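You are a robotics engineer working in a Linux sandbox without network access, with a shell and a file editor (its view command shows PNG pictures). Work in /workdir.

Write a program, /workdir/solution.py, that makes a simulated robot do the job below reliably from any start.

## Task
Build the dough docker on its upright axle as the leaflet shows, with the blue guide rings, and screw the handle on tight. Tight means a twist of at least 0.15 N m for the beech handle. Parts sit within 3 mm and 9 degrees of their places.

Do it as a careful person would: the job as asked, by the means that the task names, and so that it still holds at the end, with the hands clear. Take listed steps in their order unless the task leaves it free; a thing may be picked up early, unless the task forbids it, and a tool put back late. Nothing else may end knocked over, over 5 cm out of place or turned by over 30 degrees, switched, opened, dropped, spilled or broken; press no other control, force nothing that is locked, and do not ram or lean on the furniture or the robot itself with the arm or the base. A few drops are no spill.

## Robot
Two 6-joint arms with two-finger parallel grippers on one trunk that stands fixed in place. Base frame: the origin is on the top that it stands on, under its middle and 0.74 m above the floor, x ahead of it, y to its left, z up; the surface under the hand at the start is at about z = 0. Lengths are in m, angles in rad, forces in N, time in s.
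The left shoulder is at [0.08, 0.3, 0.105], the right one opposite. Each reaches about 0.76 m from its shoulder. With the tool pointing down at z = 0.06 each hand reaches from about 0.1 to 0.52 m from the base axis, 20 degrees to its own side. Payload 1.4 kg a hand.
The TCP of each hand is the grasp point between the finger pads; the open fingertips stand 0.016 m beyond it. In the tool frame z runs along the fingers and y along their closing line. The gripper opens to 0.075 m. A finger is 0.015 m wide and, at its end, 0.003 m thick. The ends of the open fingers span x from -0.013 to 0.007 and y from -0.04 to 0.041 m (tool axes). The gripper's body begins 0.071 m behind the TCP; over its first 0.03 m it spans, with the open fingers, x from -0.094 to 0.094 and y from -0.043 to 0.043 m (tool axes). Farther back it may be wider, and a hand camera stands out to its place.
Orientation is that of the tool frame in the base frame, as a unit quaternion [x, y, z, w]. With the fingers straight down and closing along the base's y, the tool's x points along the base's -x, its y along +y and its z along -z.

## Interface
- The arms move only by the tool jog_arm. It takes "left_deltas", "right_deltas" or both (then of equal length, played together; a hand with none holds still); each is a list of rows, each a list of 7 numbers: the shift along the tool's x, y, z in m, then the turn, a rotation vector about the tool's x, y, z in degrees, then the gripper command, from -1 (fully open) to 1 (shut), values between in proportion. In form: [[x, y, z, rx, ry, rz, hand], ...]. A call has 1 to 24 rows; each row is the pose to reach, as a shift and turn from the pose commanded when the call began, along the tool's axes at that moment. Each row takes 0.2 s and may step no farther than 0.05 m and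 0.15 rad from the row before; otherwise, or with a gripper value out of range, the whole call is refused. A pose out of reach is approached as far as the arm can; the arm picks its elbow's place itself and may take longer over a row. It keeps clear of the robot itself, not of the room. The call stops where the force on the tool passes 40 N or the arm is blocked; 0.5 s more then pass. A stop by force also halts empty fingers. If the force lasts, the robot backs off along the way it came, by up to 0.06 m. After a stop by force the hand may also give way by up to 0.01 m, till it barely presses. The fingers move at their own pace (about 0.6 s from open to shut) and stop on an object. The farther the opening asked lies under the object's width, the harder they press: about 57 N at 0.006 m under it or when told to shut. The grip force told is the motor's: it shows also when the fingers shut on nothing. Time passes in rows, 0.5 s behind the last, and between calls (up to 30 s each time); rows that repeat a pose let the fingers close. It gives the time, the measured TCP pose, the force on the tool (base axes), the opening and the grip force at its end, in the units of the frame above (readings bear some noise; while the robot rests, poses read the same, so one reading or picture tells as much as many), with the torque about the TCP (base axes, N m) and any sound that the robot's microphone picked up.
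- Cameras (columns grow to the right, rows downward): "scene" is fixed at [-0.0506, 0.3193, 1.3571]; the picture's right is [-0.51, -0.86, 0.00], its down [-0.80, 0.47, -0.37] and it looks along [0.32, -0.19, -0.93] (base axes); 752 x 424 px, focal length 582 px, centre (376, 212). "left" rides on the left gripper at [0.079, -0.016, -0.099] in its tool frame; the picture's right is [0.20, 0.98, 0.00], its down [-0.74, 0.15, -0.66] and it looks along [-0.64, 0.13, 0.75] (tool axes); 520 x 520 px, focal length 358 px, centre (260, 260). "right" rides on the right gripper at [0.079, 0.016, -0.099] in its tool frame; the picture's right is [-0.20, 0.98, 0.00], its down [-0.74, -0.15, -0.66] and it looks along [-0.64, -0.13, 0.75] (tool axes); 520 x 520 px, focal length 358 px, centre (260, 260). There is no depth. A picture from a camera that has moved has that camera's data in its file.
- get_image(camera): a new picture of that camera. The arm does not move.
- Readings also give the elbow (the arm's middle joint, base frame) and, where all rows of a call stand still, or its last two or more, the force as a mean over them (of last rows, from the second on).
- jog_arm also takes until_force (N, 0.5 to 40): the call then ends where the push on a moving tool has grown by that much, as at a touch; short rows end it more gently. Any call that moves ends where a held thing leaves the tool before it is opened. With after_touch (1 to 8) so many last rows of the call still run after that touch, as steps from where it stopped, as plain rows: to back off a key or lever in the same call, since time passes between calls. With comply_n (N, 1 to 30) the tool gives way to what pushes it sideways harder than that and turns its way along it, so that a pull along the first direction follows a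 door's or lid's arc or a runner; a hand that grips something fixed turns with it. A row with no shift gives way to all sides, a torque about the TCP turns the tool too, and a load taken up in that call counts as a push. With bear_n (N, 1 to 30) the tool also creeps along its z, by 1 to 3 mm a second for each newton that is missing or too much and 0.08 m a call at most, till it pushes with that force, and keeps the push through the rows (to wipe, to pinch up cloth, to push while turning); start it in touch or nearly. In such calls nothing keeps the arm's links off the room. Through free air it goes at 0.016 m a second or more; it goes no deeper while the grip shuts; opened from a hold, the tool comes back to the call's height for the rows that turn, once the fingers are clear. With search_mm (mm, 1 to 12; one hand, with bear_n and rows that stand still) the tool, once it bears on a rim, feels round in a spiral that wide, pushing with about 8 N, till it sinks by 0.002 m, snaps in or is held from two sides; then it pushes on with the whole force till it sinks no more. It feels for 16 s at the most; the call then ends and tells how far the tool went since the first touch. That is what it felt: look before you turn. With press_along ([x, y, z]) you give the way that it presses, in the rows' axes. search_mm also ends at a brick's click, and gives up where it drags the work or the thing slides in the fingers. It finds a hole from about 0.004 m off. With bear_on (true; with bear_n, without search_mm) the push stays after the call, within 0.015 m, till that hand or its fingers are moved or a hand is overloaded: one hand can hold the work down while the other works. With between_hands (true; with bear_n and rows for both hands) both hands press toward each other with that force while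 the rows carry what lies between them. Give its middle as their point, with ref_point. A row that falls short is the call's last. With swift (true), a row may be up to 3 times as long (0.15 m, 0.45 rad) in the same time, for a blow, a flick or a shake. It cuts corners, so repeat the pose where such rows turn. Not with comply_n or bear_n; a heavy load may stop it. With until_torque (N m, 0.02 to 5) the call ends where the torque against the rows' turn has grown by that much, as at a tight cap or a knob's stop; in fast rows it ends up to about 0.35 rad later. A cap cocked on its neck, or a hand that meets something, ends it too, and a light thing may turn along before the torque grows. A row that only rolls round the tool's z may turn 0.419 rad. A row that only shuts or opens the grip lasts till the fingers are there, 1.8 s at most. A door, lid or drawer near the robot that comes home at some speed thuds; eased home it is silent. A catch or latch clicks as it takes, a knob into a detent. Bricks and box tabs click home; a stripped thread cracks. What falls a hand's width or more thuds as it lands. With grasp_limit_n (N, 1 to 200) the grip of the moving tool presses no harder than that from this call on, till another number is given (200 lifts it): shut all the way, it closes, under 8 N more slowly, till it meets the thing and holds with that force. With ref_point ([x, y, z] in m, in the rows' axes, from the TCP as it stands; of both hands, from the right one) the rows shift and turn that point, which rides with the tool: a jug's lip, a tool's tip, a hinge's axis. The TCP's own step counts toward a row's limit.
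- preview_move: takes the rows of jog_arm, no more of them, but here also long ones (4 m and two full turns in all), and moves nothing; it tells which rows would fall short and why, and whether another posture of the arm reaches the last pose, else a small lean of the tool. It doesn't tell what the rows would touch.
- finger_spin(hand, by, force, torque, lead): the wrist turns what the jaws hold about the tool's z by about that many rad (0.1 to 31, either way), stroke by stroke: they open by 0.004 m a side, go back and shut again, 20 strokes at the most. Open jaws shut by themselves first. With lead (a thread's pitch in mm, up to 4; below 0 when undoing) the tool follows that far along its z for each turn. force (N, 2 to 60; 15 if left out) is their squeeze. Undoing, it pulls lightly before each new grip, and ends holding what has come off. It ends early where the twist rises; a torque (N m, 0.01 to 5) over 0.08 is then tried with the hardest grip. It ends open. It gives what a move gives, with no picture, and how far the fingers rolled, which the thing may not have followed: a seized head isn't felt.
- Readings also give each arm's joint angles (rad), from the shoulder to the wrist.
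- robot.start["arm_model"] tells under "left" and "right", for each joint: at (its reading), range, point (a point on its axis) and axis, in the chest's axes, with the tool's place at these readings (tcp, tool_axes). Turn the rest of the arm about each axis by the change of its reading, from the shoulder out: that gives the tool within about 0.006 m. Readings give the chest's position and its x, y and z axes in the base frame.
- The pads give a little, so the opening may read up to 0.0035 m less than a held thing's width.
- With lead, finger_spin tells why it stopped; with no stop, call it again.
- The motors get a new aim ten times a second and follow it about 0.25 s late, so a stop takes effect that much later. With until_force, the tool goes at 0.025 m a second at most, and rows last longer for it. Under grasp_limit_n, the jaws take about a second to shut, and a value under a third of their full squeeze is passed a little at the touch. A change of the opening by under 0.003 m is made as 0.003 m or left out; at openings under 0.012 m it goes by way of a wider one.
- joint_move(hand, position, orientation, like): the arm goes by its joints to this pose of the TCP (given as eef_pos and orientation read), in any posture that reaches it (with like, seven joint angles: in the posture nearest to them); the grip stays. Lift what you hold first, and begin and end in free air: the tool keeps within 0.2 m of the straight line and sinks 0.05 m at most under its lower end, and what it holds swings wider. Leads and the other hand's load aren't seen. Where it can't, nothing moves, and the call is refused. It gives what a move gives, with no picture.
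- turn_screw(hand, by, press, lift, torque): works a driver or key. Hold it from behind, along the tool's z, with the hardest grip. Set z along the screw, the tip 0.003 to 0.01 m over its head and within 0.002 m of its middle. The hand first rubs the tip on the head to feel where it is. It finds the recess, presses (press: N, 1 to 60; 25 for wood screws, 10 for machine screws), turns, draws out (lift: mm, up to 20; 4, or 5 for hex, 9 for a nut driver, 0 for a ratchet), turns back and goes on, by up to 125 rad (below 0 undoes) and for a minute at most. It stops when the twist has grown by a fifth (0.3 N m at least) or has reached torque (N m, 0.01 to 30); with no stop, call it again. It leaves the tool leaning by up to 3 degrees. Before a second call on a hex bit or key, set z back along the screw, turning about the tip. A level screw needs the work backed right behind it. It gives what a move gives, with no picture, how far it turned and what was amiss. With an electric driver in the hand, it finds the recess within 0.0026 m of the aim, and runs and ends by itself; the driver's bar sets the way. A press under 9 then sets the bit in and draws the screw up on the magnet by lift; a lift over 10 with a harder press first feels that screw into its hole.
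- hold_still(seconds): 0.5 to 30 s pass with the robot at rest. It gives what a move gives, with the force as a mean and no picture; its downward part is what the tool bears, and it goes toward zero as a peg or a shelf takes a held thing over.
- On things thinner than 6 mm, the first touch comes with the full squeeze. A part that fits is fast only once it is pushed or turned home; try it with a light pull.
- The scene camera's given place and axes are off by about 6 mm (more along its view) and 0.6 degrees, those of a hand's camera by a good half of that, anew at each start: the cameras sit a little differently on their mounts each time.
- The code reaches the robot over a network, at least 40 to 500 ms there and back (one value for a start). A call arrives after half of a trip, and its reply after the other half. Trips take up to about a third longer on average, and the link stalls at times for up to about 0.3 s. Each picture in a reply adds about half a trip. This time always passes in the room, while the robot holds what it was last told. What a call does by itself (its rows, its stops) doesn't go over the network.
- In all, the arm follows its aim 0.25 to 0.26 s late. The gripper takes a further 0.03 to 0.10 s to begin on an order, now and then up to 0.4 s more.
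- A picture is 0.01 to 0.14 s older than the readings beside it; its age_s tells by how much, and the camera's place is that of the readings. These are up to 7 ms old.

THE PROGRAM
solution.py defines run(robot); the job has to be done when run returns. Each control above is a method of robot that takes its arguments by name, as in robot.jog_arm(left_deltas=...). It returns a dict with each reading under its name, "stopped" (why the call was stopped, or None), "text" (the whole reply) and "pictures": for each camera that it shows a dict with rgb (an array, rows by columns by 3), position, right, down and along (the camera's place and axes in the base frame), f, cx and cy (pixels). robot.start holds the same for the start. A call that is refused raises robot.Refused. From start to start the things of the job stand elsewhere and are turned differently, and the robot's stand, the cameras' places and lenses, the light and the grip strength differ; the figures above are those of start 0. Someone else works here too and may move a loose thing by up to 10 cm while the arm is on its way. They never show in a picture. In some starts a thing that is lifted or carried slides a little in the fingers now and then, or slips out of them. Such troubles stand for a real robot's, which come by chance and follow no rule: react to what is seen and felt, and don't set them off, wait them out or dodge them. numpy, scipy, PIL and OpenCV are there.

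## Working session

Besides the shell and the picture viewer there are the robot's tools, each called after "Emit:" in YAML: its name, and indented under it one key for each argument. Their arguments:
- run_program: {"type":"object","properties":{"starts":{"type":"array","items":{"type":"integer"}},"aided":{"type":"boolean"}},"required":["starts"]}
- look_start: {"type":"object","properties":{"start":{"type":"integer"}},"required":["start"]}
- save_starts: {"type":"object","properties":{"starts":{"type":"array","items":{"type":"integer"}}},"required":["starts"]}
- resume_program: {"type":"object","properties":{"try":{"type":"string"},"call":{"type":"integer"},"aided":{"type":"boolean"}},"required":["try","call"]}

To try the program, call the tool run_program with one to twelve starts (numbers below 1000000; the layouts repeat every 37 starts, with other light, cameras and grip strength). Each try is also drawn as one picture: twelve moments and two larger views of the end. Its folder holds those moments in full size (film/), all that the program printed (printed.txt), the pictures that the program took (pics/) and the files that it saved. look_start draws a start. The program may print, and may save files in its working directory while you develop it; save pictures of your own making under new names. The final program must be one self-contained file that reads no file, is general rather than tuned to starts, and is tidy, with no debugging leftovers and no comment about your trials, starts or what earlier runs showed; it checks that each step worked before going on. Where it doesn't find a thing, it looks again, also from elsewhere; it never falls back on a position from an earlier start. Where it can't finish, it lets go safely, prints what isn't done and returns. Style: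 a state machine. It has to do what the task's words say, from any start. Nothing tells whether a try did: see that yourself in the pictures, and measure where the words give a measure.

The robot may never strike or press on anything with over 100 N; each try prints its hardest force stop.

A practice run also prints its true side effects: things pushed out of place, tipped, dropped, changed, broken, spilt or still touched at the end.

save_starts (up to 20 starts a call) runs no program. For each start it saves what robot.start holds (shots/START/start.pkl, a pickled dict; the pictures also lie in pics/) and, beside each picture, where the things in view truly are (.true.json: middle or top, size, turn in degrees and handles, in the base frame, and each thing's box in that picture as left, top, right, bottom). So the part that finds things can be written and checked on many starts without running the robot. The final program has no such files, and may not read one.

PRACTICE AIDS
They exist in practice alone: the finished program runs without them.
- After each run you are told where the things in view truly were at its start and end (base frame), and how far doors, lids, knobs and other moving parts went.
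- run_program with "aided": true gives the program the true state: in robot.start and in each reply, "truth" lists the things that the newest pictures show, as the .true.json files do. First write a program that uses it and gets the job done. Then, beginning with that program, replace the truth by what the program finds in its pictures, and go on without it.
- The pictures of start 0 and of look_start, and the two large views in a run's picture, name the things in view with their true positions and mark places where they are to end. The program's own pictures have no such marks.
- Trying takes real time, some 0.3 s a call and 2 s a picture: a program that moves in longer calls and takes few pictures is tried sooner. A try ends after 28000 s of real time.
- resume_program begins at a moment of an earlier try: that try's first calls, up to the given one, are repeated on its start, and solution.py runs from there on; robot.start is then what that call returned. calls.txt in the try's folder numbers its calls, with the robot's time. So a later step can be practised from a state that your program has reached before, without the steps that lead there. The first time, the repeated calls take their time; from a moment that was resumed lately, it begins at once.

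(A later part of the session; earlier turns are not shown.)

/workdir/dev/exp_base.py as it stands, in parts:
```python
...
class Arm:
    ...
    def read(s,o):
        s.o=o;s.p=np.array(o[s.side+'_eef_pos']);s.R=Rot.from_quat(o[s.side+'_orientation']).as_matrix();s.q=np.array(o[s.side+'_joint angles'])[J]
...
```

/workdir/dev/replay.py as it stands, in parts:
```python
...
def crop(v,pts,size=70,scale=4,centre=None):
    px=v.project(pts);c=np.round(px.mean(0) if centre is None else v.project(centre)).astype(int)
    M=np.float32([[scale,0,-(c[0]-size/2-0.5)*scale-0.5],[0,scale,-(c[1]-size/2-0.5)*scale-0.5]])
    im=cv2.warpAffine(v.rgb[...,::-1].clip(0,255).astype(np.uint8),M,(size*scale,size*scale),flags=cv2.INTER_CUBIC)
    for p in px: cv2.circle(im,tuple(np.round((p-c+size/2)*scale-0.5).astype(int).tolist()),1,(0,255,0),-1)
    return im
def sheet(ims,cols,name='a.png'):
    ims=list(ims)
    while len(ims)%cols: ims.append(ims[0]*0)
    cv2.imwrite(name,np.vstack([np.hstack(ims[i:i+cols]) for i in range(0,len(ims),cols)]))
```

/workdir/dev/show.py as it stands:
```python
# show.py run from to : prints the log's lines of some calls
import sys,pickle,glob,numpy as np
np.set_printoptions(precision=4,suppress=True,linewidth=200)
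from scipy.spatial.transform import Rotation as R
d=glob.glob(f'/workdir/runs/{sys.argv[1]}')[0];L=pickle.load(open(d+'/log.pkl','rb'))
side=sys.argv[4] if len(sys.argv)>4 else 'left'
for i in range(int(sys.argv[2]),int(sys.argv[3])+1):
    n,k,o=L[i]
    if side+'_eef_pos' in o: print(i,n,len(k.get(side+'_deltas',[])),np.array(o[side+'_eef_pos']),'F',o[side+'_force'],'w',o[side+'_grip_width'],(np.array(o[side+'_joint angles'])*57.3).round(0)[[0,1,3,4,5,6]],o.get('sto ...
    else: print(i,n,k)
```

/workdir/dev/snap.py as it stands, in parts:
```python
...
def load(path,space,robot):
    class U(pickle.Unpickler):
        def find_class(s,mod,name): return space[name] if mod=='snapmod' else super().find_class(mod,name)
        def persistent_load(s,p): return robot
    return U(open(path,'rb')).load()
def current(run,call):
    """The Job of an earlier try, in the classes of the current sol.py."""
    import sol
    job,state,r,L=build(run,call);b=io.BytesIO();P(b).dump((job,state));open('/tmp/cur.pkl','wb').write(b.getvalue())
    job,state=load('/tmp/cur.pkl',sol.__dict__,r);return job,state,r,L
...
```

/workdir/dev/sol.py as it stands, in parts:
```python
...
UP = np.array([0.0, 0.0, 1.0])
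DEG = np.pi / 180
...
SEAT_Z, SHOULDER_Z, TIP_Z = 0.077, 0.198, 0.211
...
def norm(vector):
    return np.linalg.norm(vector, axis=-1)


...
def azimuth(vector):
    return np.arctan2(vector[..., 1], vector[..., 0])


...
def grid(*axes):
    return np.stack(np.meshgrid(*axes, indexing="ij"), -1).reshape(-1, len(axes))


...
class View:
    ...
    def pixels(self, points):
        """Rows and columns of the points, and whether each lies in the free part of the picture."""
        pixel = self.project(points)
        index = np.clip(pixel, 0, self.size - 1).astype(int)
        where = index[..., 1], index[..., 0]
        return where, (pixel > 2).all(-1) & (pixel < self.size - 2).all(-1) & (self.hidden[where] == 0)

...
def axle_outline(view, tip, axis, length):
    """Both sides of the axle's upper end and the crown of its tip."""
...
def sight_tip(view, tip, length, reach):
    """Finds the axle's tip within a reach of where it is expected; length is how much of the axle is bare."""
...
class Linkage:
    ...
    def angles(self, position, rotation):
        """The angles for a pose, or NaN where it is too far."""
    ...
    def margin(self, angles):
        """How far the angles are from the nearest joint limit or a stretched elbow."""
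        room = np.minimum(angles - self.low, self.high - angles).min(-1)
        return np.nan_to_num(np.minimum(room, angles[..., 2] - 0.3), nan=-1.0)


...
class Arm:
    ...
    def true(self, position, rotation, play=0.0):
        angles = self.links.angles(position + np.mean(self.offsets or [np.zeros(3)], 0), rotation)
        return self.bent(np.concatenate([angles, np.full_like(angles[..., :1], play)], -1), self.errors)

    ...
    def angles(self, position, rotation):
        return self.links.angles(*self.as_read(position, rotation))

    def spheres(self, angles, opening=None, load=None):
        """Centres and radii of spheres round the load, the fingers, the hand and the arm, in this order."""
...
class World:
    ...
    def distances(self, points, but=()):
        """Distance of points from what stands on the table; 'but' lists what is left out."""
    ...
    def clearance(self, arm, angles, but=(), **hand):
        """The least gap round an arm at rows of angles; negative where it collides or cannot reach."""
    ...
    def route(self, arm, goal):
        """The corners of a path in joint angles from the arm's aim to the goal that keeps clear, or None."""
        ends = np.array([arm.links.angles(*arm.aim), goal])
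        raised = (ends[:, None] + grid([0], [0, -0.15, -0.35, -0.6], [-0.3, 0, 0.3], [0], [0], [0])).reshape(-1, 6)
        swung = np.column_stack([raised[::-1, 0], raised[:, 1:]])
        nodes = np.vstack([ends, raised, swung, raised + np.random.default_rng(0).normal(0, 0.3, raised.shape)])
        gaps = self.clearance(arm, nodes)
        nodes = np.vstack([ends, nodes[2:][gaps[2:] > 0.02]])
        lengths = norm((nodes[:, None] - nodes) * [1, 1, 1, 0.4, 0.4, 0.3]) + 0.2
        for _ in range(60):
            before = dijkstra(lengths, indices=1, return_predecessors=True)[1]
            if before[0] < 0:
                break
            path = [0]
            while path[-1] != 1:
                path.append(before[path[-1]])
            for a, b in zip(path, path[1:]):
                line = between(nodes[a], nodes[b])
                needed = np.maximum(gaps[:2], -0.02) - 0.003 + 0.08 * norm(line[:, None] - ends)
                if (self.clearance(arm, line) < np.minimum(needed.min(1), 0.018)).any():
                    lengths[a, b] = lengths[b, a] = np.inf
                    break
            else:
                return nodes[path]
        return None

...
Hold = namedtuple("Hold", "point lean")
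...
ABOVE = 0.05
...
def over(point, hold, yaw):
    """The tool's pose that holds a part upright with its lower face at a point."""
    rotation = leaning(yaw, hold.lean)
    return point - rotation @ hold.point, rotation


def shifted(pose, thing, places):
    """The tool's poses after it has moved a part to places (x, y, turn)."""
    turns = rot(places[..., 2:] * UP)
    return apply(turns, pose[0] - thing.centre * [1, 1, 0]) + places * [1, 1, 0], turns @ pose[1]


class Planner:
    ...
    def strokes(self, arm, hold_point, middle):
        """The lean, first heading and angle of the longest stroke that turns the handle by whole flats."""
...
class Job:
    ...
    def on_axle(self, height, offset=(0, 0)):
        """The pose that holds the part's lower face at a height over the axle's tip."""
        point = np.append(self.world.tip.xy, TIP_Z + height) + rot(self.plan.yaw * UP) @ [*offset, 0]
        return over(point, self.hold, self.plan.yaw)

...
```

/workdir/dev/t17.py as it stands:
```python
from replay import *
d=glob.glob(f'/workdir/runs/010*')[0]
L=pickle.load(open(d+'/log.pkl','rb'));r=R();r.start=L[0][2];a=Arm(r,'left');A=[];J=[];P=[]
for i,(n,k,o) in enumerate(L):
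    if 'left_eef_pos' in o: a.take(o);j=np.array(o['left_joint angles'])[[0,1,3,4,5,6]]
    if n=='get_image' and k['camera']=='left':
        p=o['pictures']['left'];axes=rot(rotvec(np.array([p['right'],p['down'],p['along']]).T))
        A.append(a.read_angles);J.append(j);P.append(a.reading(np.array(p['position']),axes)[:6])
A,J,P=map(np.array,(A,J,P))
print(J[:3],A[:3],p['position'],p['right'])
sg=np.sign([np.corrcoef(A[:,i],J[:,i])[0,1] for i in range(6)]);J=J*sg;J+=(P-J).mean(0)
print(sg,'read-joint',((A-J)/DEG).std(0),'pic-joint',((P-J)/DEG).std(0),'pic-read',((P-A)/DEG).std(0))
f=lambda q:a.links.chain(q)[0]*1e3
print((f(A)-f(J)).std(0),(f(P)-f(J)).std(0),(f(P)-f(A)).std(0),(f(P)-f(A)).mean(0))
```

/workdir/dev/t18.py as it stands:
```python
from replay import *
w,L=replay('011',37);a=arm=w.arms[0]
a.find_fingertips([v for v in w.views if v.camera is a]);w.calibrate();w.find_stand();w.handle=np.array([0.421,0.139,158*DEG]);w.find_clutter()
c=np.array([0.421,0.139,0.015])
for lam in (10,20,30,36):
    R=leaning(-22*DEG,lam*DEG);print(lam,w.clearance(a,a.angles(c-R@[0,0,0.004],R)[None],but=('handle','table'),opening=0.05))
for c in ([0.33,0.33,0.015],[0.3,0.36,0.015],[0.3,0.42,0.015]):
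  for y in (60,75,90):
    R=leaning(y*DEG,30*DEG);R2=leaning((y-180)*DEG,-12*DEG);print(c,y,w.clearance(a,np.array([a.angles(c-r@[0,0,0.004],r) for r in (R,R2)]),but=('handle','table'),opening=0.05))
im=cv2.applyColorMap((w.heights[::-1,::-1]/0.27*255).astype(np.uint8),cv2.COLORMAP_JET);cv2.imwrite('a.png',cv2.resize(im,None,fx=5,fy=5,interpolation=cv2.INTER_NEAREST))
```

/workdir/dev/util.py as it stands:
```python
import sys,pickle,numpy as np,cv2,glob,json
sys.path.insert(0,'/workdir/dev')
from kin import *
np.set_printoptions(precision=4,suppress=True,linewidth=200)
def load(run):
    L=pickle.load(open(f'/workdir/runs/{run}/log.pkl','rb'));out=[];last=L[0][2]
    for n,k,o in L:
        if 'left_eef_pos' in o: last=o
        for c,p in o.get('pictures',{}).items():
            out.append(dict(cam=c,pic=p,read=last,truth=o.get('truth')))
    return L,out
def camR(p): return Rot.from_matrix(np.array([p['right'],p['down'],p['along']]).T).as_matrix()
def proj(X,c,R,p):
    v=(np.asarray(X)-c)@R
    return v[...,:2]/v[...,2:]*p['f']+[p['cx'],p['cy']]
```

```bash
cd /workdir/runs; for s in 5 10; do echo "--$s"; head -n 16 016_start$s/out.txt | cut -c1-300; done; for s in 1 3 7 15 21 24 28 32 36; do echo "--$s"; grep -E "stand| tip \[0\.[1-9]" 016_start$s/out.txt | cut -c1-170; done
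```

```text
--5
[1] == SURVEY ['blue ring']
[7] stand [ 0.3673 -0.0813  0.    ] 0.6978
[20] stand [ 0.385  -0.0862  0.    ] 0.7830
[20] handle [  0.652   -0.0216 132.9   ] 0.9589
[29] stand [ 0.3828 -0.0832  0.    ] 0.7650
[29] handle [  0.6496  -0.021  132.9   ] 0.9270
[29] things [('blue ring', 3, [0.164, 0.024]), ('blue ring', 6, [0.609, -0.064]), ('red ring', 3, [0.241, 0.178]), ('red ring', 6, [0.629, -0.151]), ('wheel', 6, [0.249, -0.256]), ('wheel', 9, [0.295, -0.033]), ('wheel', 4, [0.542, -0.176]), ('spacer', 6, [0.269, 0.06]), ('spacer', 4, [0.32, 0.094])
[29] == CHOOSE ['blue ring']
[29] plan left [0.1636 0.024 ] [288.  45.   0.] -4.5000 -0.8706 None
[33] tip [ 0.3828 -0.0832] []
[33] tip [ 0.3828 -0.0832] []
[33] tip [ 0.3828 -0.0832] []
[35] tip [ 0.3828 -0.0832] []
[35] tip [ 0.3828 -0.0832] []
[35] TROUBLE the axle's tip is not to be seen
[35] == RECOVER ['blue ring']
--10
[1] == SURVEY ['blue ring']
[7] stand [0.3492 0.0302 0.    ] 0.6668
[18] stand [0.345  0.0395 0.    ] 0.6700
[18] handle [  0.1938  -0.0331 233.7   ] 0.9978
[27] stand [0.3434 0.04   0.    ] 0.6872
[27] handle [  0.1915  -0.032  231.1   ] 1.0012
[27] things [('blue ring', 4, [0.148, -0.155]), ('blue ring', 6, [0.491, 0.046]), ('red ring', 4, [0.482, -0.184]), ('wheel', 4, [0.179, 0.137]), ('wheel', 6, [0.266, 0.129]), ('wheel', 7, [0.419, 0.195]), ('wheel', 5, [0.346, -0.169]), ('spacer', 6, [0.335, 0.202]), ('spacer', 6, [0.479, 0.122]), (
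[27] == CHOOSE ['blue ring']
[27] plan left [ 0.1477 -0.1551] [280.  33.   0.] -6.1000 -0.7427 None
[35] tip [0.3434 0.04  ] []
[35] tip [0.3434 0.04  ] []
[39] tip [0.3434 0.04  ] []
[43] tip [0.3434 0.04  ] []
[43] tip [0.3434 0.04  ] []
[43] TROUBLE the axle's tip is not to be seen
[43] == RECOVER ['blue ring']
--1
[7] stand [0.358 0.036 0.   ] 0.8156
[22] stand [0.3608 0.0321 0.    ] 0.7245
[34] stand [0.3604 0.0336 0.    ] 0.7641
[42] tip [0.3669 0.0283] [[0.1, 0.3], [-0.9, 0.7], [-0.5, 0.2], [0.1, 0.0], [1.1, -0.1], [-0.9, 0.4]]
--3
[7] stand [0.345  0.0362 0.    ] 0.6827
[18] stand [0.352 0.03  0.   ] 0.6728
[28] stand [0.3527 0.0301 0.    ] 0.7213
[36] tip [0.3581 0.0299] [[-0.1, 0.2], [0.4, -0.2], [0.2, -1.5], [0.7, 1.1], [0.4, -0.2], [-0.3, 0.1]]
--7
[7] stand [0.352  0.0336 0.    ] 0.7305
[23] stand [0.3597 0.0279 0.    ] 0.7334
[33] stand [0.3558 0.032  0.    ] 0.7825
[41] tip [0.3593 0.0312] [[1.6, 1.4], [-0.1, 0.1], [0.0, 0.3], [-0.2, 0.1], [0.3, -0.1]]
--15
[8] stand [0.291 0.422 0.   ] 0.8884
[21] stand [0.3092 0.4276 0.    ] 0.8644
[32] stand [0.3079 0.4296 0.    ] 0.8399
[38] tip [0.3131 0.4305] [[0.0, 0.2], [-0.2, -0.1], [0.1, -0.0], [0.1, -0.1]]
--21
[8] stand [0.35  0.365 0.   ] 0.9371
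[23] stand [0.3492 0.3804 0.    ] 0.9029
[35] stand [0.3501 0.3792 0.    ] 0.9044
[43] tip [0.3481 0.3843] [[-0.9, 0.2], [1.5, -1.0], [-0.6, -0.2]]
[43] tip [0.348  0.3843] [[-1.0, 0.2], [1.4, -1.0], [-0.6, -0.2]]
[47] tip [0.348  0.3843] [[-1.1, 0.2], [1.5, -1.1], [-0.5, -0.2]]
[51] tip [0.348  0.3842] [[-1.1, 0.1], [1.5, -1.1], [-0.5, -0.2]]
[51] tip [0.348  0.3842] [[-1.0, 0.1], [1.5, -1.1], [-0.5, -0.2]]
--24
[8] stand [0.3635 0.4504 0.    ] 0.8535
[22] stand [0.348  0.4376 0.    ] 0.7489
[32] stand [0.3454 0.4403 0.    ] 0.7861
[40] tip [0.3502 0.4352] [[0.1, -0.2], [0.1, -0.0], [-0.0, -0.4], [-0.0, 0.3]]
--28
[7] stand [0.3388 0.1296 0.    ] 0.7478
[22] stand [0.343 0.126 0.   ] 0.8043
[31] stand [0.3444 0.132  0.    ] 0.7635
[40] tip [0.3536 0.1289] [[-0.1, -0.1], [0.2, 0.0], [-0.1, 0.8], [0.5, -0.1], [-0.4, -0.5]]
--32
[7] stand [ 0.2954 -0.0052  0.    ] 0.7280
[22] stand [ 0.3062 -0.0108  0.    ] 0.7928
[32] stand [ 0.3066 -0.0122  0.    ] 0.7499
--36
[7] stand [0.3445 0.4213 0.    ] 0.4741
[22] stand [0.3626 0.4244 0.    ] 0.7003
[31] stand [0.3664 0.424  0.    ] 0.7042
[40] tip [0.3726 0.4286] [[-0.6, 0.9], [0.2, 1.1], [-0.2, 0.0], [-0.3, 0.2], [1.6, -0.7], [2.9, -6.4]]
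```

```bash
cd /workdir/dev; cat > t26.py <<'EOF'
import snap,sol,sys
from sol import *
from replay import crop,sheet
ims=[]
for run,call in (('016_start5',34),('016_start10',42)):
    job,state,r,L=snap.current(run,call);w=job.world
    tip=np.append(w.stand,TIP_Z);print(run,tip,state)
    vs=[v for v in w.views if v.camera is not w.scene and v.bare_axle]
    n=0
    for v in vs:
        pts,_=axle_outline(v,tip,UP,v.bare_axle)
        vis=v.pixels(pts)[1].mean()
        v.dbg_fit=None;s=sight_tip(v,tip,v.bare_axle,0.014)
        print(v.call,round(vis,2),round(norm(tip-v.position),3),v.dbg_fit and (round(v.dbg_fit.quality,2),((v.dbg_fit.centre-tip)*1e3).round(1)))
        if v.call>27 and n<6:
            n+=1;ims.append(crop(v,pts,size=200,scale=2))
sheet(ims,4)
EOF
rm -f a.png; python t26.py
```

```text
choose: the axle's tip is not to be seen
016_start5 [ 0.3828 -0.0832  0.211 ] RECOVER
10 0.51 0.289 None
13 0.0 0.388 None
15 0.0 0.381 None
17 0.0 0.321 None
19 0.0 0.418 None
21 0.16 0.418 None
23 0.03 0.232 None
25 0.0 0.266 None
28 1.0 0.454 (0.53, array([ 0.8, -2.6,  2.5]))
30 1.0 0.187 (0.62, array([-0.6, -1.8,  1.5]))
32 1.0 0.149 (0.55, array([-1. , -2. ,  1.2]))
34 0.82 0.147 None
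choose: the axle's tip is not to be seen
016_start10 [0.3434 0.04   0.211 ] RECOVER
9 0.0 0.245 None
11 0.0 0.309 None
13 1.0 0.189 (0.42, array([ 7.6,  6.2, -0.1]))
15 0.0 0.27 None
17 0.85 0.24 None
19 0.0 0.321 None
21 0.0 0.288 None
23 0.7 0.438 None
26 0.0 0.364 None
28 0.72 0.148 None
30 0.8 0.148 None
32 1.0 0.18 (0.59, array([ 1.5, -3.2,  4.8]))
34 1.0 0.145 (0.51, array([ 0.9, -3.2,  4.3]))
36 0.18 0.168 None
38 0.2 0.168 None
40 0.0 0.163 None
42 0.58 0.147 None
```

View /workdir/dev/a.png

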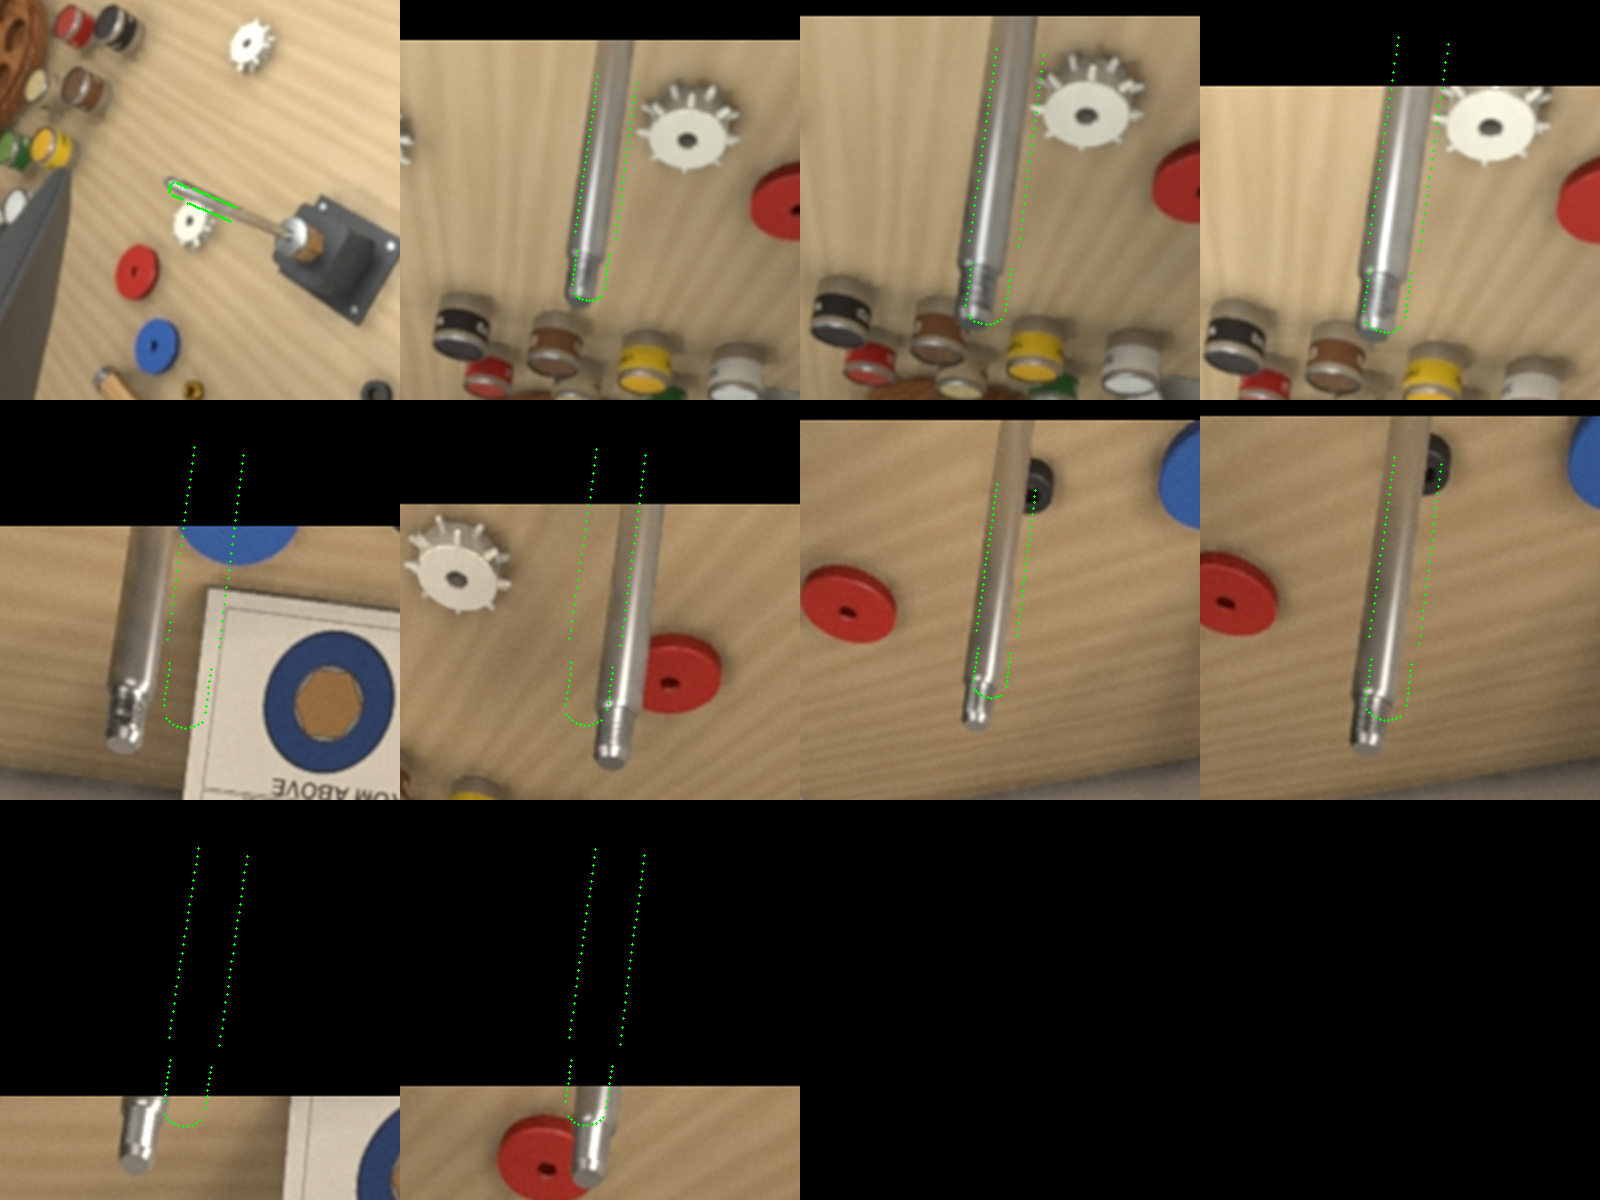

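```bash
cd /workdir/dev; cat > t27.py <<'EOF'
import snap,sol,sys
from sol import *
def why(w,arm,A,**k):
    c,r=arm.spheres(A[None],**k);c=c[0]
    out={}
    base=('table','clutter','axle',*w.things)
    for name,but in (('fixed',base),('table',base[1:]),('clutter',(base[0],*base[2:])),('axle',(*base[:2],*base[3:])),('things',base[:3])):
        d=w.distances(c[:-6],but)-r[:-6];out[name]=(round(d.min(),4),int(d.argmin()))
    return out
if __name__=='__main__':
  for run,call in (('016_start3',191),('016_start7',235),('016_start32',50)):
    job,state,r,L=snap.current(run,call);w=job.world;arm=job.arm
    print(run,state,r.i)
    a=arm.links.angles(*arm.aim)
    if job.plan.yaw is not None: g=arm.angles(*job.on_axle(ABOVE))
    else:
        p,R=shifted(job.gripped,job.plan.thing,job.plan.place);g=arm.angles(p+ABOVE*UP,R)
    for A in (a,g): print((A/DEG).round(0),arm.links.margin(A).round(3),w.clearance(arm,A[None]),why(w,arm,A))
EOF
python t27.py
```

```text
pick: the jaws missed the wheel
016_start3 MOUNT 191
[-31.  24.  80.  49.   6.  10.] 0.929 [0.008] {'fixed': (np.float64(0.0283), 0), 'table': (np.float64(0.008), 0), 'clutter': (np.float64(0.0261), 13), 'axle': (np.float64(0.0118), 15), 'things': (np.float64(0.0283), 0)}
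[-42.  24.  25. 101.  -1.  -3.] 0.009 [-1.] {'fixed': (np.float64(0.1892), 0), 'table': (np.float64(0.1892), 0), 'clutter': (np.float64(0.1336), 13), 'axle': (np.float64(0.0282), 0), 'things': (np.float64(0.1892), 0)}
016_start7 LAY 235
[ 29.  56.  29.  59.  -9. -12.] 0.209 [0.0188] {'fixed': (np.float64(0.0708), 29), 'table': (np.float64(0.0375), 0), 'clutter': (np.float64(0.0188), 23), 'axle': (np.float64(0.0698), 29), 'things': (np.float64(0.0536), 29)}
[ 63.  53.  30.  68. -28. -41.] 0.223 [0.0456] {'fixed': (np.float64(0.0893), 10), 'table': (np.float64(0.0456), 0), 'clutter': (np.float64(0.0893), 10), 'axle': (np.float64(0.0615), 15), 'things': (np.float64(0.0661), 29)}
016_start32 MOUNT 50
[-50. -25. 127.  51.   2.   3.] 0.602 [0.0229] {'fixed': (np.float64(0.0536), 29), 'table': (np.float64(0.0229), 0), 'clutter': (np.float64(0.0536), 29), 'axle': (np.float64(0.0536), 29), 'things': (np.float64(0.0536), 29)}
[-50.  21.  32. 100.  -0.   0.] 0.034 [-1.] {'fixed': (np.float64(0.1865), 0), 'table': (np.float64(0.1865), 0), 'clutter': (np.float64(0.1325), 35), 'axle': (np.float64(0.0255), 0), 'things': (np.float64(0.1865), 0)}
```

```bash
cd /workdir/dev; python snap.py 016_start7 235; cat > t28.py <<'EOF'
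import snap,sol,sys
from sol import *
from t27 import why
job,state=snap.load('state.pkl',sol.__dict__,None);w=job.world;arm=job.arm
a=arm.links.angles(*arm.aim)
p,R=shifted(job.gripped,job.plan.thing,job.plan.place);g=arm.angles(p+ABOVE*UP,R)
ends=np.array([a,g])
raised = (ends[:, None] + grid([0], [0, -0.15, -0.35, -0.6], [-0.3, 0, 0.3], [0], [0], [0])).reshape(-1, 6)
for A in raised:
    if arm.links.margin(A)>0: print((A/DEG).round(0),w.clearance(arm,A[None]),{k:v for k,v in why(w,arm,A).items() if v[0]<0.02})
h=w.heights
im=cv2.applyColorMap((h/0.27*255).astype(np.uint8)[::-1,::-1],cv2.COLORMAP_JET)
cv2.imwrite('a.png',cv2.resize(im,None,fx=5,fy=5,interpolation=cv2.INTER_NEAREST))
EOF
rm -f a.png; python t28.py
```

```text
state LAY after call 235 ['spacer', 'wheel', 'blue ring', 'collar', 'handle', 'screwing']
[ 29.  56.  29.  59.  -9. -12.] [0.0188] {'clutter': (np.float64(0.0188), 23)}
[ 29.  56.  46.  59.  -9. -12.] [-0.0613] {'table': (np.float64(-0.0613), 0), 'things': (np.float64(-0.0074), 10)}
[ 29.  47.  29.  59.  -9. -12.] [0.0261] {}
[ 29.  47.  46.  59.  -9. -12.] [0.0161] {'table': (np.float64(0.0161), 0)}
[ 29.  36.  29.  59.  -9. -12.] [0.057] {}
[ 29.  36.  46.  59.  -9. -12.] [0.048] {}
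[ 29.  21.  29.  59.  -9. -12.] [0.057] {}
[ 29.  21.  46.  59.  -9. -12.] [0.057] {}
[ 63.  53.  30.  68. -28. -41.] [0.0456] {}
[ 63.  53.  47.  68. -28. -41.] [-0.0451] {'fixed': (np.float64(0.0108), 8), 'table': (np.float64(-0.0451), 0), 'clutter': (np.float64(0.0108), 8), 'axle': (np.float64(0.0108), 8), 'things': (np.float64(0.0108), 8)}
[ 63.  45.  30.  68. -28. -41.] [0.057] {}
[ 63.  45.  47.  68. -28. -41.] [0.0275] {}
[ 63.  33.  30.  68. -28. -41.] [0.057] {}
[ 63.  33.  47.  68. -28. -41.] [0.0344] {}
[ 63.  19.  30.  68. -28. -41.] [0.057] {}
[ 63.  19.  47.  68. -28. -41.] [0.057] {}
```

View /workdir/dev/a.png

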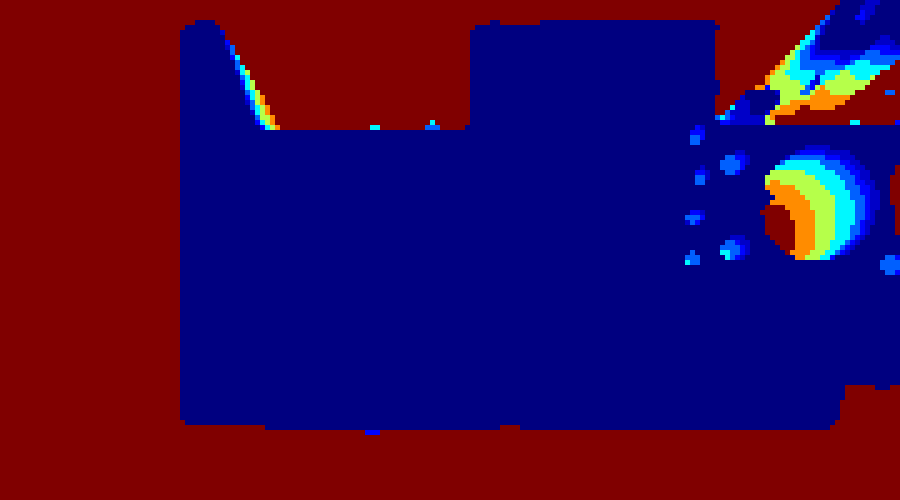

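View /workdir/runs/016_start7/film.png

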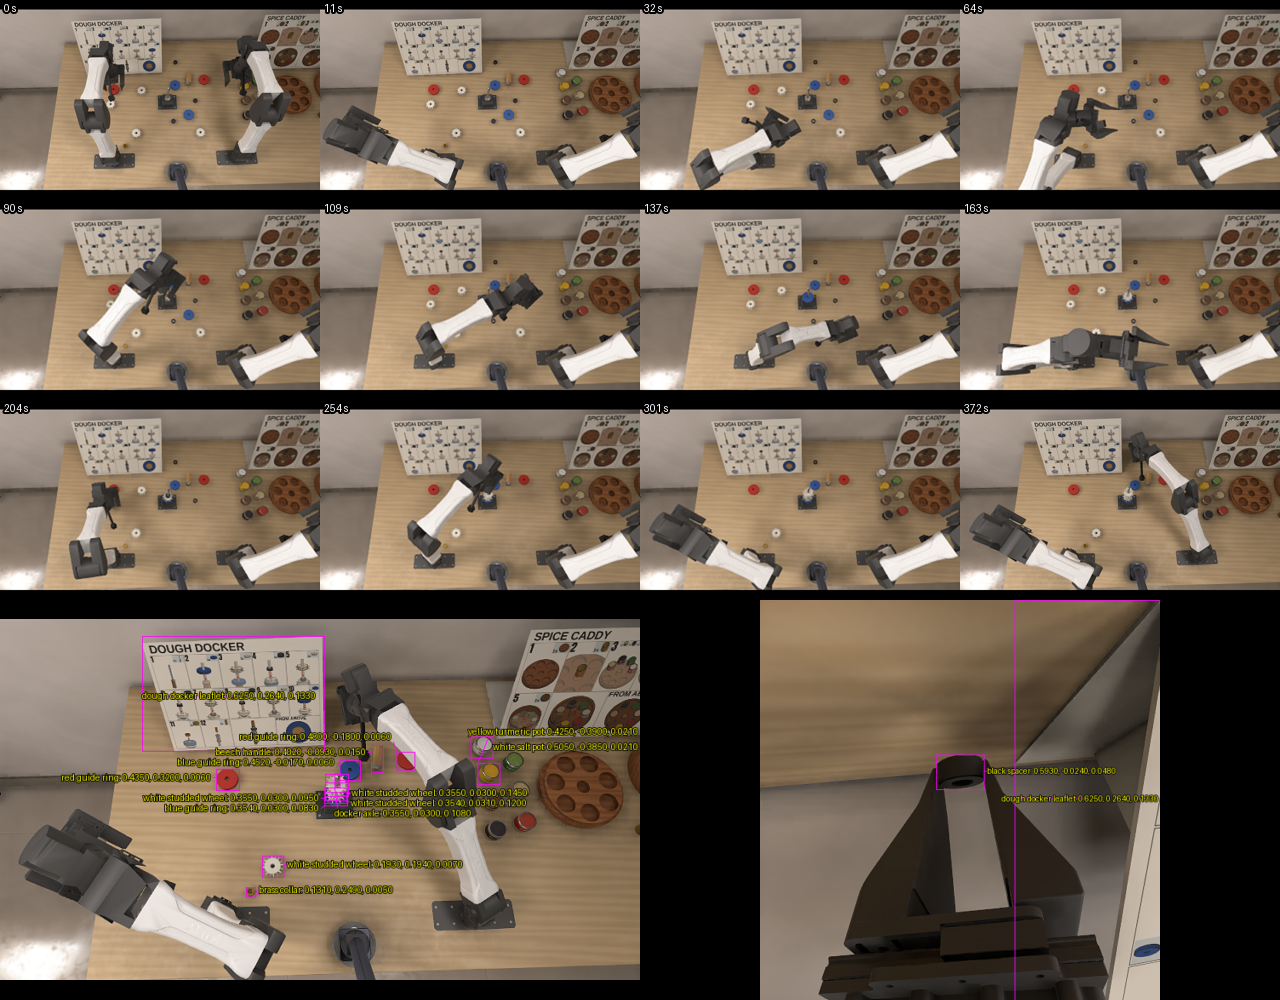

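```bash
cd /workdir/dev; cat > moved.py <<'EOF'
# moved.py runglob : where the true things changed their places, other than on the axle
import pickle,sys,glob,numpy as np
for d in sorted(glob.glob('/workdir/runs/'+sys.argv[1])):
    L=pickle.load(open(d+'/log.pkl','rb'));last={};print(d.split('/')[-1],end=': ')
    for i,(n,k,o) in enumerate(L):
        for t in o.get('truth') or []:
            if any(w in t['name'] for w in ('wheel','spacer','blue','collar','handle')) and len(sys.argv)<3: continue
            c=np.array(t['centre']);old=last.setdefault(t['name'],[])
            near=[p for p in old if np.linalg.norm(p[0]-c)<0.2]
            if not near: old.append([c,i]);continue
            p=min(near,key=lambda p:np.linalg.norm(p[0]-c))
            if np.linalg.norm(p[0]-c)>0.0025: print(f"{t['name']} {p[0]}->{c} in {p[1]}..{i};",end=' ');p[0]=c
            p[1]=i
    print()
EOF
python moved.py '016*'; cat >> t28.py <<'EOF'
import time,inspect
t=time.time();print(w.route(arm,g),time.time()-t)
s=open('sol.py').read().replace('for _ in range(60):','for _ in range(2000):');ns={};exec(s,ns)
t=time.time();print(ns['World'].route(w,arm,g),time.time()-t)
EOF
python t28.py | tail -n 7
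```

```text
016_start1: 
016_start10: 
016_start15: 
016_start2: 
016_start21: 
016_start24: 
016_start28: 
016_start3: 
016_start32: 
016_start36: 
016_start5: 
016_start7: 
[ 63.  33.  47.  68. -28. -41.] [0.0344] {}
[ 63.  19.  30.  68. -28. -41.] [0.057] {}
[ 63.  19.  47.  68. -28. -41.] [0.057] {}
None 0.2652461528778076
[[ 0.5106  0.9713  0.5094  1.0233 -0.1546 -0.2146]
 [ 0.5106  0.3291  0.5232  1.1903 -0.4906 -0.7191]
 [ 1.0943  0.9291  0.5232  1.1903 -0.4906 -0.7191]] 0.27585864067077637
```

```bash
cd /workdir/dev; python show.py 016_start36 349 351; python snap.py 016_start36 351; cat > t28.py <<'EOF'
import snap,sol,sys
from sol import *
from t27 import why
job,state=snap.load('state.pkl',sol.__dict__,None);w=job.world;arm=job.arm
a=arm.links.angles(*arm.aim)
print((a/DEG).round(0),arm.links.margin(a),w.clearance(arm,a[None]),why(w,arm,a),job.plan.yaw/DEG,job.plan.grasp/DEG)
p,r=arm.pose
for b in (0,.02,.04,.06): 
    A=arm.angles(p-b*r[:,2],r);print(b,(A/DEG).round(0),arm.links.margin(A))
middle, point = np.append(w.tip.xy, TIP_Z + 0.042), np.array([0, 0, 0.004])
print(np.array(job.planner.strokes(arm,point,middle))/DEG, azimuth(middle-arm.base)/DEG)
for xy in ((0.255,0.38),(0.305,0.43),(0.305,0.38),(0.355,0.38),(0.355,-0.07)):
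    w.stand=np.array(xy);middle=np.append(xy,TIP_Z+0.042)
    try: l,f,s=job.planner.strokes(arm,point,middle)
    except Trouble as e: print(xy,e);continue
    p,r=over(middle,Hold(point,l),f-s/2);A=np.array([arm.angles(p-b*r[:,2],r) for b in (0,0.03,0.06)])
    print(xy,np.array([l,f,s])/DEG,w.clearance(arm,A,opening=0.06),(A[0]/DEG).round(0))
EOF
python t28.py
```

```text
349 jog_arm 5 [0.3544 0.4327 0.2319] F [-0.6, -0.4, 3.6] w 0.0237 [-52. -21. 160. -74.  34.  23.]  []
350 jog_arm 1 [0.3543 0.4328 0.2318] F [-1.5, 1.7, -3.4] w 0.0237 [-51. -22. 160. -71.  34.  22.]  []
351 jog_arm 3 [0.3542 0.4327 0.2317] F [-1.4, -0.6, -1.5] w 0.0596 [-51. -22. 160. -71.  34.  22.]  []
mount: the left arm cannot reach
state RECOVER after call 351 ['screwing']
[ 51. -21. 146. -58. -56.  22.] 0.2686040554642015 [0.013] {'fixed': (np.float64(0.0847), 28), 'table': (np.float64(0.0847), 28), 'clutter': (np.float64(0.0131), 33), 'axle': (np.float64(0.013), 0), 'things': (np.float64(0.0847), 28)} -7.616490982930649 [  0.  15. -24.]
0 [ 51. -22. 146. -57. -56.  22.] 0.2679395952707253
0.02 [ 56. -22. 149. -64. -60.  27.] 0.18367127725194132
0.04 [ 62. -20. 151. -74. -65.  33.] 0.0093071412854151
0.06 [ 68. -15. 152. -89. -69.  43.] -0.2604954704957527
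[ 65.      82.3835 120.    ] 22.383509017069347
(0.255, 0.38) there is no room to turn the handle
(0.305, 0.43) [60.     37.9595 60.    ] [0.0039 0.0163 0.0344] [ 42. -34. 103.  61. -29. -20.]
(0.305, 0.38) there is no room to turn the handle
(0.355, 0.38) [60.     20.1861 60.    ] [0.0044 0.0168 0.0349] [ 30. -26.  99.  59. -34. -24.]
(0.355, -0.07) [ 95.       8.5823 120.    ] [0.0068 0.018  0.0106] [-50.  -6. 119. -23.  -1.  -0.]
```

```bash
cd /workdir/runs; for s in 15 24; do echo "--$s"; grep -E "things|plan|TROUBLE|LOST|gone" 016_start$s/out.txt | cut -c1-700 | head -n 22; done
```

```text
--15
[32] gone blue ring [0.2857 0.5713] True
[32] gone wheel [0.2181 0.6626] True
[32] things [('blue ring', 5, [0.423, 0.57]), ('red ring', 5, [0.438, 0.219]), ('red ring', 5, [0.397, 0.723]), ('wheel', 3, [0.21, 0.334]), ('wheel', 3, [0.328, 0.27]), ('spacer', 8, [0.397, 0.354]), ('spacer', 7, [0.545, 0.3]), ('collar', 2, [0.774, -0.175]), ('collar', 7, [0.326, 0.368]), ('spacer', 3, [0.374, 0.431]), ('blue ring', 3, [0.286, 0.57]), ('wheel', 1, [0.218, 0.662]), ('wheel', 1, [0.232, 0.674]), ('blue ring', 1, [0.306, 0.58]), ('handle', 0, [0.271, 0.185])] [-0.3  0.7 -1.6 -0.2 -0.3 -0.5 -0.3 -0.7  0.3  0.6 -0.4 -0.4  0.4 -0.4 -0.  -0.3  2.1  0.2  0.1  0.8 -0.9 -0.8]
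[32] plan left [0.4233 0.5699] [ 8. 33.  0.] -5.9000 0.4819 None
[38] plan left [0.4225 0.568 ] [ 8. 33.  0.] -5.9000 0.4819 None
[65] plan left [0.3276 0.2692] [352.  33.   0.] -6.2000 0.4819 None
[92] plan left [0.3961 0.3528] [ 8. 33.  0.] -6.2000 0.4819 None
[119] plan left [0.2288 0.672 ] [48. 30.  0.] -3.4000 0.4762 None
[122] LOST wheel [0.2288 0.672 ]
[123] plan left [0.2168 0.6598] [40. 30.  0.] -3.4000 0.4762 None
[149] plan left [0.5437 0.2993] [ 0. 33.  0.] -6.1000 0.4819 None
[176] plan left [0.2094 0.333 ] [40. 33.  0.] -1.9000 0.4819 None
[187] LOST wheel [0.2101 0.3361]
[187] TROUBLE the jaws missed the wheel
[192] plan left [0.2094 0.335 ] [264.  15.   0.] -4.4000 None [0.4  0.33 0.  ]
[192] TROUBLE the left arm has no free way
[194] plan left [0.2094 0.335 ] [264.  15.   0.] -4.4000 None [0.4  0.33 0.  ]
[216] plan left [0.4  0.33] [ 0. 33.  0.] -6.1000 0.4819 None
[216] TROUBLE the left arm has no free way
[219] plan left [0.4  0.33] [ 0. 33.  0.] -6.1000 0.4819 None
[287] gone red ring [0.3945 0.7204] False
[287] gone spacer [0.3722 0.4301] False
--24
[32] things [('blue ring', 4, [0.197, 0.203]), ('blue ring', 3, [0.3, 0.543]), ('red ring', 4, [0.477, 0.226]), ('red ring', 6, [0.43, 0.731]), ('wheel', 4, [0.207, 0.356]), ('wheel', 6, [0.543, 0.321]), ('wheel', 5, [0.407, 0.59]), ('wheel', 4, [0.295, 0.717]), ('spacer', 2, [0.198, 0.332]), ('spacer', 3, [0.188, 0.446]), ('spacer', 2, [0.532, 0.299]), ('spacer', 6, [0.435, 0.352]), ('spacer', 2, [0.409, 0.567]), ('collar', 5, [0.462, 0.51]), ('spacer', 1, [0.427, 0.467]), ('handle', 0, [0.388, 0.199])] [-0.1  0.3 -0.3  0.3  0.7 -0.7  0.3  1.6 -0.1 -0.7 -0.9  0.2  0.1  0.1  0.  -1.3 -1.2  0.5  1.7  0.7 -0.3 -1.7]
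[32] plan left [0.3003 0.5428] [64. 30.  0.] -5.9000 0.4571 None
[40] plan left [0.2994 0.5411] [48. 33.  0.] -6.2000 0.4363 None
[67] plan left [0.295  0.7157] [64. 33.  0.] -6.1000 0.4363 None
[93] plan left [0.4347 0.3518] [ 8. 33.  0.] -6.1000 0.4363 None
[120] plan left [0.5429 0.3197] [32. 33.  0.] -5.9000 0.4363 None
[146] plan left [0.1873 0.4441] [88. 33.  0.] -3.4000 0.4363 None
[173] plan left [0.2071 0.3554] [56. 33.  0.] -5.8000 0.4363 None
[199] plan left [0.1982 0.331 ] [88. 33.  0.] -5.6000 0.4363 None
[201] gone spacer [0.1982 0.331 ] False
[201] LOST spacer [0.1982 0.331 ]
[202] plan left [0.5323 0.2981] [ 0. 33.  0.] -6.1000 0.4363 None
[204] LOST spacer [0.5323 0.2981]
[257] things [('blue ring', 9, [0.197, 0.201]), ('red ring', 13, [0.477, 0.224]), ('red ring', 15, [0.429, 0.726]), ('wheel', 9, [0.406, 0.586]), ('spacer', 2, [0.409, 0.563]), ('collar', 12, [0.462, 0.506]), ('spacer', 6, [0.427, 0.464]), ('spacer', 1, [0.456, 0.804]), ('handle', 0, [0.389, 0.195])] [ 0.5  0.3  0.1 -0.2 -0.1 -0.2  0.3  0.4  0.1 -0.6 -0.6  0.2  0.1  0.5 -0.8 -1.3  0.7  0.7 -1.  -1.  -1.8 -1.6]
[264] gone spacer [0.4563 0.8037] False
[274] gone spacer [0.4694 0.8081] False
[274] TROUBLE no spacer is to be found
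[276] TROUBLE no spacer is to be found
[277] TROUBLE no spacer is to be found
[278] TROUBLE no spacer is to be found
[279] TROUBLE no spacer is to be found
[280] TROUBLE no spacer is to be found
```

```bash
cd /workdir/dev; wc -l t17.py t18.py t19.py t20.py util.py; cat t19.py | head -60; python - <<'EOF'
import pickle,glob,json,numpy as np
for s in range(37):
    T={}
    for f in glob.glob(f'/workdir/shots/{s}/pics/*.true.json'):
        j=json.load(open(f))
        for t in (j if isinstance(j,list) else j.get('things',j)): T[(t['name'],tuple(t['centre']))]=t
    ax=[k[1][:2] for k in T if k[0]=='docker axle'];n=sum(any(w in k[0] for w in ('wheel','spacer','blue','collar','handle')) for k in T)
    print(s,ax,n,end='; ')
print([t for t in T.values() if 'axle' in t['name'] or 'leaflet' in t['name']])
EOF
```

```text
  14 t17.py
  10 t18.py
  22 t19.py
  24 t20.py
  15 util.py
  85 total
from replay import *
w,L=replay('012',78);a=w.arms[0];allv=w.views;w.views=[v for v in allv if v.call<42]
a.find_fingertips([v for v in w.views if v.camera is a]);w.calibrate()
for v in allv: v.update()
def find(views):
    places=grid(np.arange(0.0,0.7,0.008),np.arange(-0.6,0.85,0.008),[0.0])
    places=places[match(views,[("beech",0.018*UP[None])],places)>0.5]
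    places=(places[:,None]+grid([0],[0],np.arange(0,360,15)*DEG)).reshape(-1,3)
    return len(places),best_match(views,HANDLE,places,np.array([0.008,0.008,15*DEG]))
t=time.time();n,(p,r)=find(w.views);print(n,p*[1,1,1/DEG],r,time.time()-t)
for v in w.views[:1]: print(find([v]))
ims=[]
for v in allv:
    if v.call<42: continue
    p0=p if v.call<55 else np.array([0.33,0.33,-90*DEG])
    for d in ([0,0,0],[0.004,-0.003,6*DEG]):
        q=p0+d;axis=heading(q[2]);moves=np.diag([0.004,0.004,0.001,0,0,5*DEG])
        f=fit_handle(v,np.append(q[:2],0.0145),axis,[UP,np.cross(UP,axis)],moves,reaches=(12,8,4,2,1.5))
        print(v.call,f.centre,round(azimuth(f.axis)/DEG,1),round(f.quality,2),end=' || ')
    print(best_match([v],HANDLE,p0[None],np.array([0.008,0.008,15*DEG])))
    ims.append(crop(v,handle_outline(v,f.centre,f.axis,np.cross(UP,axis))[0],size=220,scale=2))
sheet(ims,4)
0 [] 11; 1 [] 11; 2 [(0.255, 0.38)] 10; 3 [] 11; 4 [] 11; 5 [(0.371, -0.081)] 11; 6 [(0.355, -0.07)] 11; 7 [] 11; 8 [] 11; 9 [] 10; 10 [] 11; 11 [] 11; 12 [] 11; 13 [(0.355, -0.07)] 10; 14 [] 11; 15 [(0.305, 0.43)] 11; 16 [] 11; 17 [] 11; 18 [] 11; 19 [] 11; 20 [] 11; 21 [] 10; 22 [(0.355, -0.07)] 10; 23 [(0.305, 0.48)] 11; 24 [(0.355, 0.43)] 11; 25 [] 11; 26 [] 11; 27 [] 11; 28 [] 11; 29 [(0.355, -0.07)] 11; 30 [] 11; 31 [] 10; 32 [] 11; 33 [(0.355, -0.07)] 11; 34 [] 11; 35 [(0.355, 0.43)] 11; 36 [(0.355, 0.43)] 10; [{'name': 'docker axle', 'centre': [0.355, 0.43, 0.108], 'size': [0.03, 0.03, 0.206], 'yaw': -90.0, 'tilt': 0, 'foot_top_z': [0.005, 0.211]}, {'name': 'spice caddy leaflet', 'centre': [0.634, -0.25, 0.133], 'size': [0.42, 0.193, 0.265], 'yaw': -90.0, 'tilt': 0, 'foot_top_z': [0.0, 0.265]}]
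```

```bash
cd /workdir/dev; cat > lay.py <<'EOF'
import pickle,glob,json,numpy as np,os
KIND={'blue guide ring':'blue ring','red guide ring':'red ring','white studded wheel':'wheel','black spacer':'spacer','brass collar':'collar','beech handle':'handle'}
def gather():
    out={}
    for s in range(37):
        T={}
        def add(l):
            for t in l or []:
                if abs(t['foot_top_z'][0])<0.0015 or 'axle' in t['name']: T.setdefault((t['name'],tuple(t['centre'][:2])),t)
        for k in (s,s+37):
            for f in glob.glob(f'/workdir/shots/{k}/pics/*.true.json'):
                j=json.load(open(f));add(j if isinstance(j,list) else j.get('things',j))
        for d in glob.glob('/workdir/runs/01[2-9]_start*')+glob.glob('/workdir/runs/0[2-9]*_start*'):
            if int(d.split('start')[-1])%37==s and os.path.exists(d+'/log.pkl') and not os.path.exists(d+'/state_in.pkl') and '015' not in d:
                L=pickle.load(open(d+'/log.pkl','rb'))
                for n,k,o in L[:30]: add(o.get('truth'))
        out[s]=list(T.values())
    pickle.dump(out,open('layouts.pkl','wb'))
if __name__=='__main__':
    gather();L=pickle.load(open('layouts.pkl','rb'))
    for t in L[0]+L[1]:
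        if t['name'] not in KIND: print(t['name'],t['centre'],t['size'],t['yaw'])
    print([sum(t['name'] in KIND and 'red' not in t['name'] for t in L[s]) for s in L])
EOF
python lay.py | sort -u
```

```text
[11, 11, 11, 11, 11, 11, 11, 11, 11, 10, 11, 11, 11, 10, 11, 11, 11, 11, 11, 11, 11, 11, 10, 11, 11, 11, 11, 11, 11, 11, 11, 10, 11, 11, 11, 11, 11]
beige coriander pot [0.37, -0.46, 0.021] [0.046, 0.046, 0.042] 0.0
black mustard pot [0.265, -0.38, 0.021] [0.046, 0.046, 0.042] 0.0
brown cumin pot [0.345, -0.385, 0.021] [0.046, 0.046, 0.042] 0.0
docker axle [0.355, 0.03, 0.108] [0.03, 0.03, 0.206] -90.0
dough docker leaflet [0.611, 0.199, 0.133] [0.42, 0.193, 0.265] -85.0
dough docker leaflet [0.614, 0.243, 0.133] [0.42, 0.193, 0.265] -94.0
green fennel pot [0.455, -0.46, 0.021] [0.046, 0.046, 0.042] 0.0
red chilli pot [0.285, -0.46, 0.021] [0.046, 0.046, 0.042] 0.0
round wooden spice caddy [0.375, -0.63, 0.017] [0.218, 0.218, 0.034] -90.0
white salt pot [0.505, -0.385, 0.021] [0.046, 0.046, 0.042] 0.0
yellow turmeric pot [0.425, -0.39, 0.021] [0.046, 0.046, 0.042] 0.0
```

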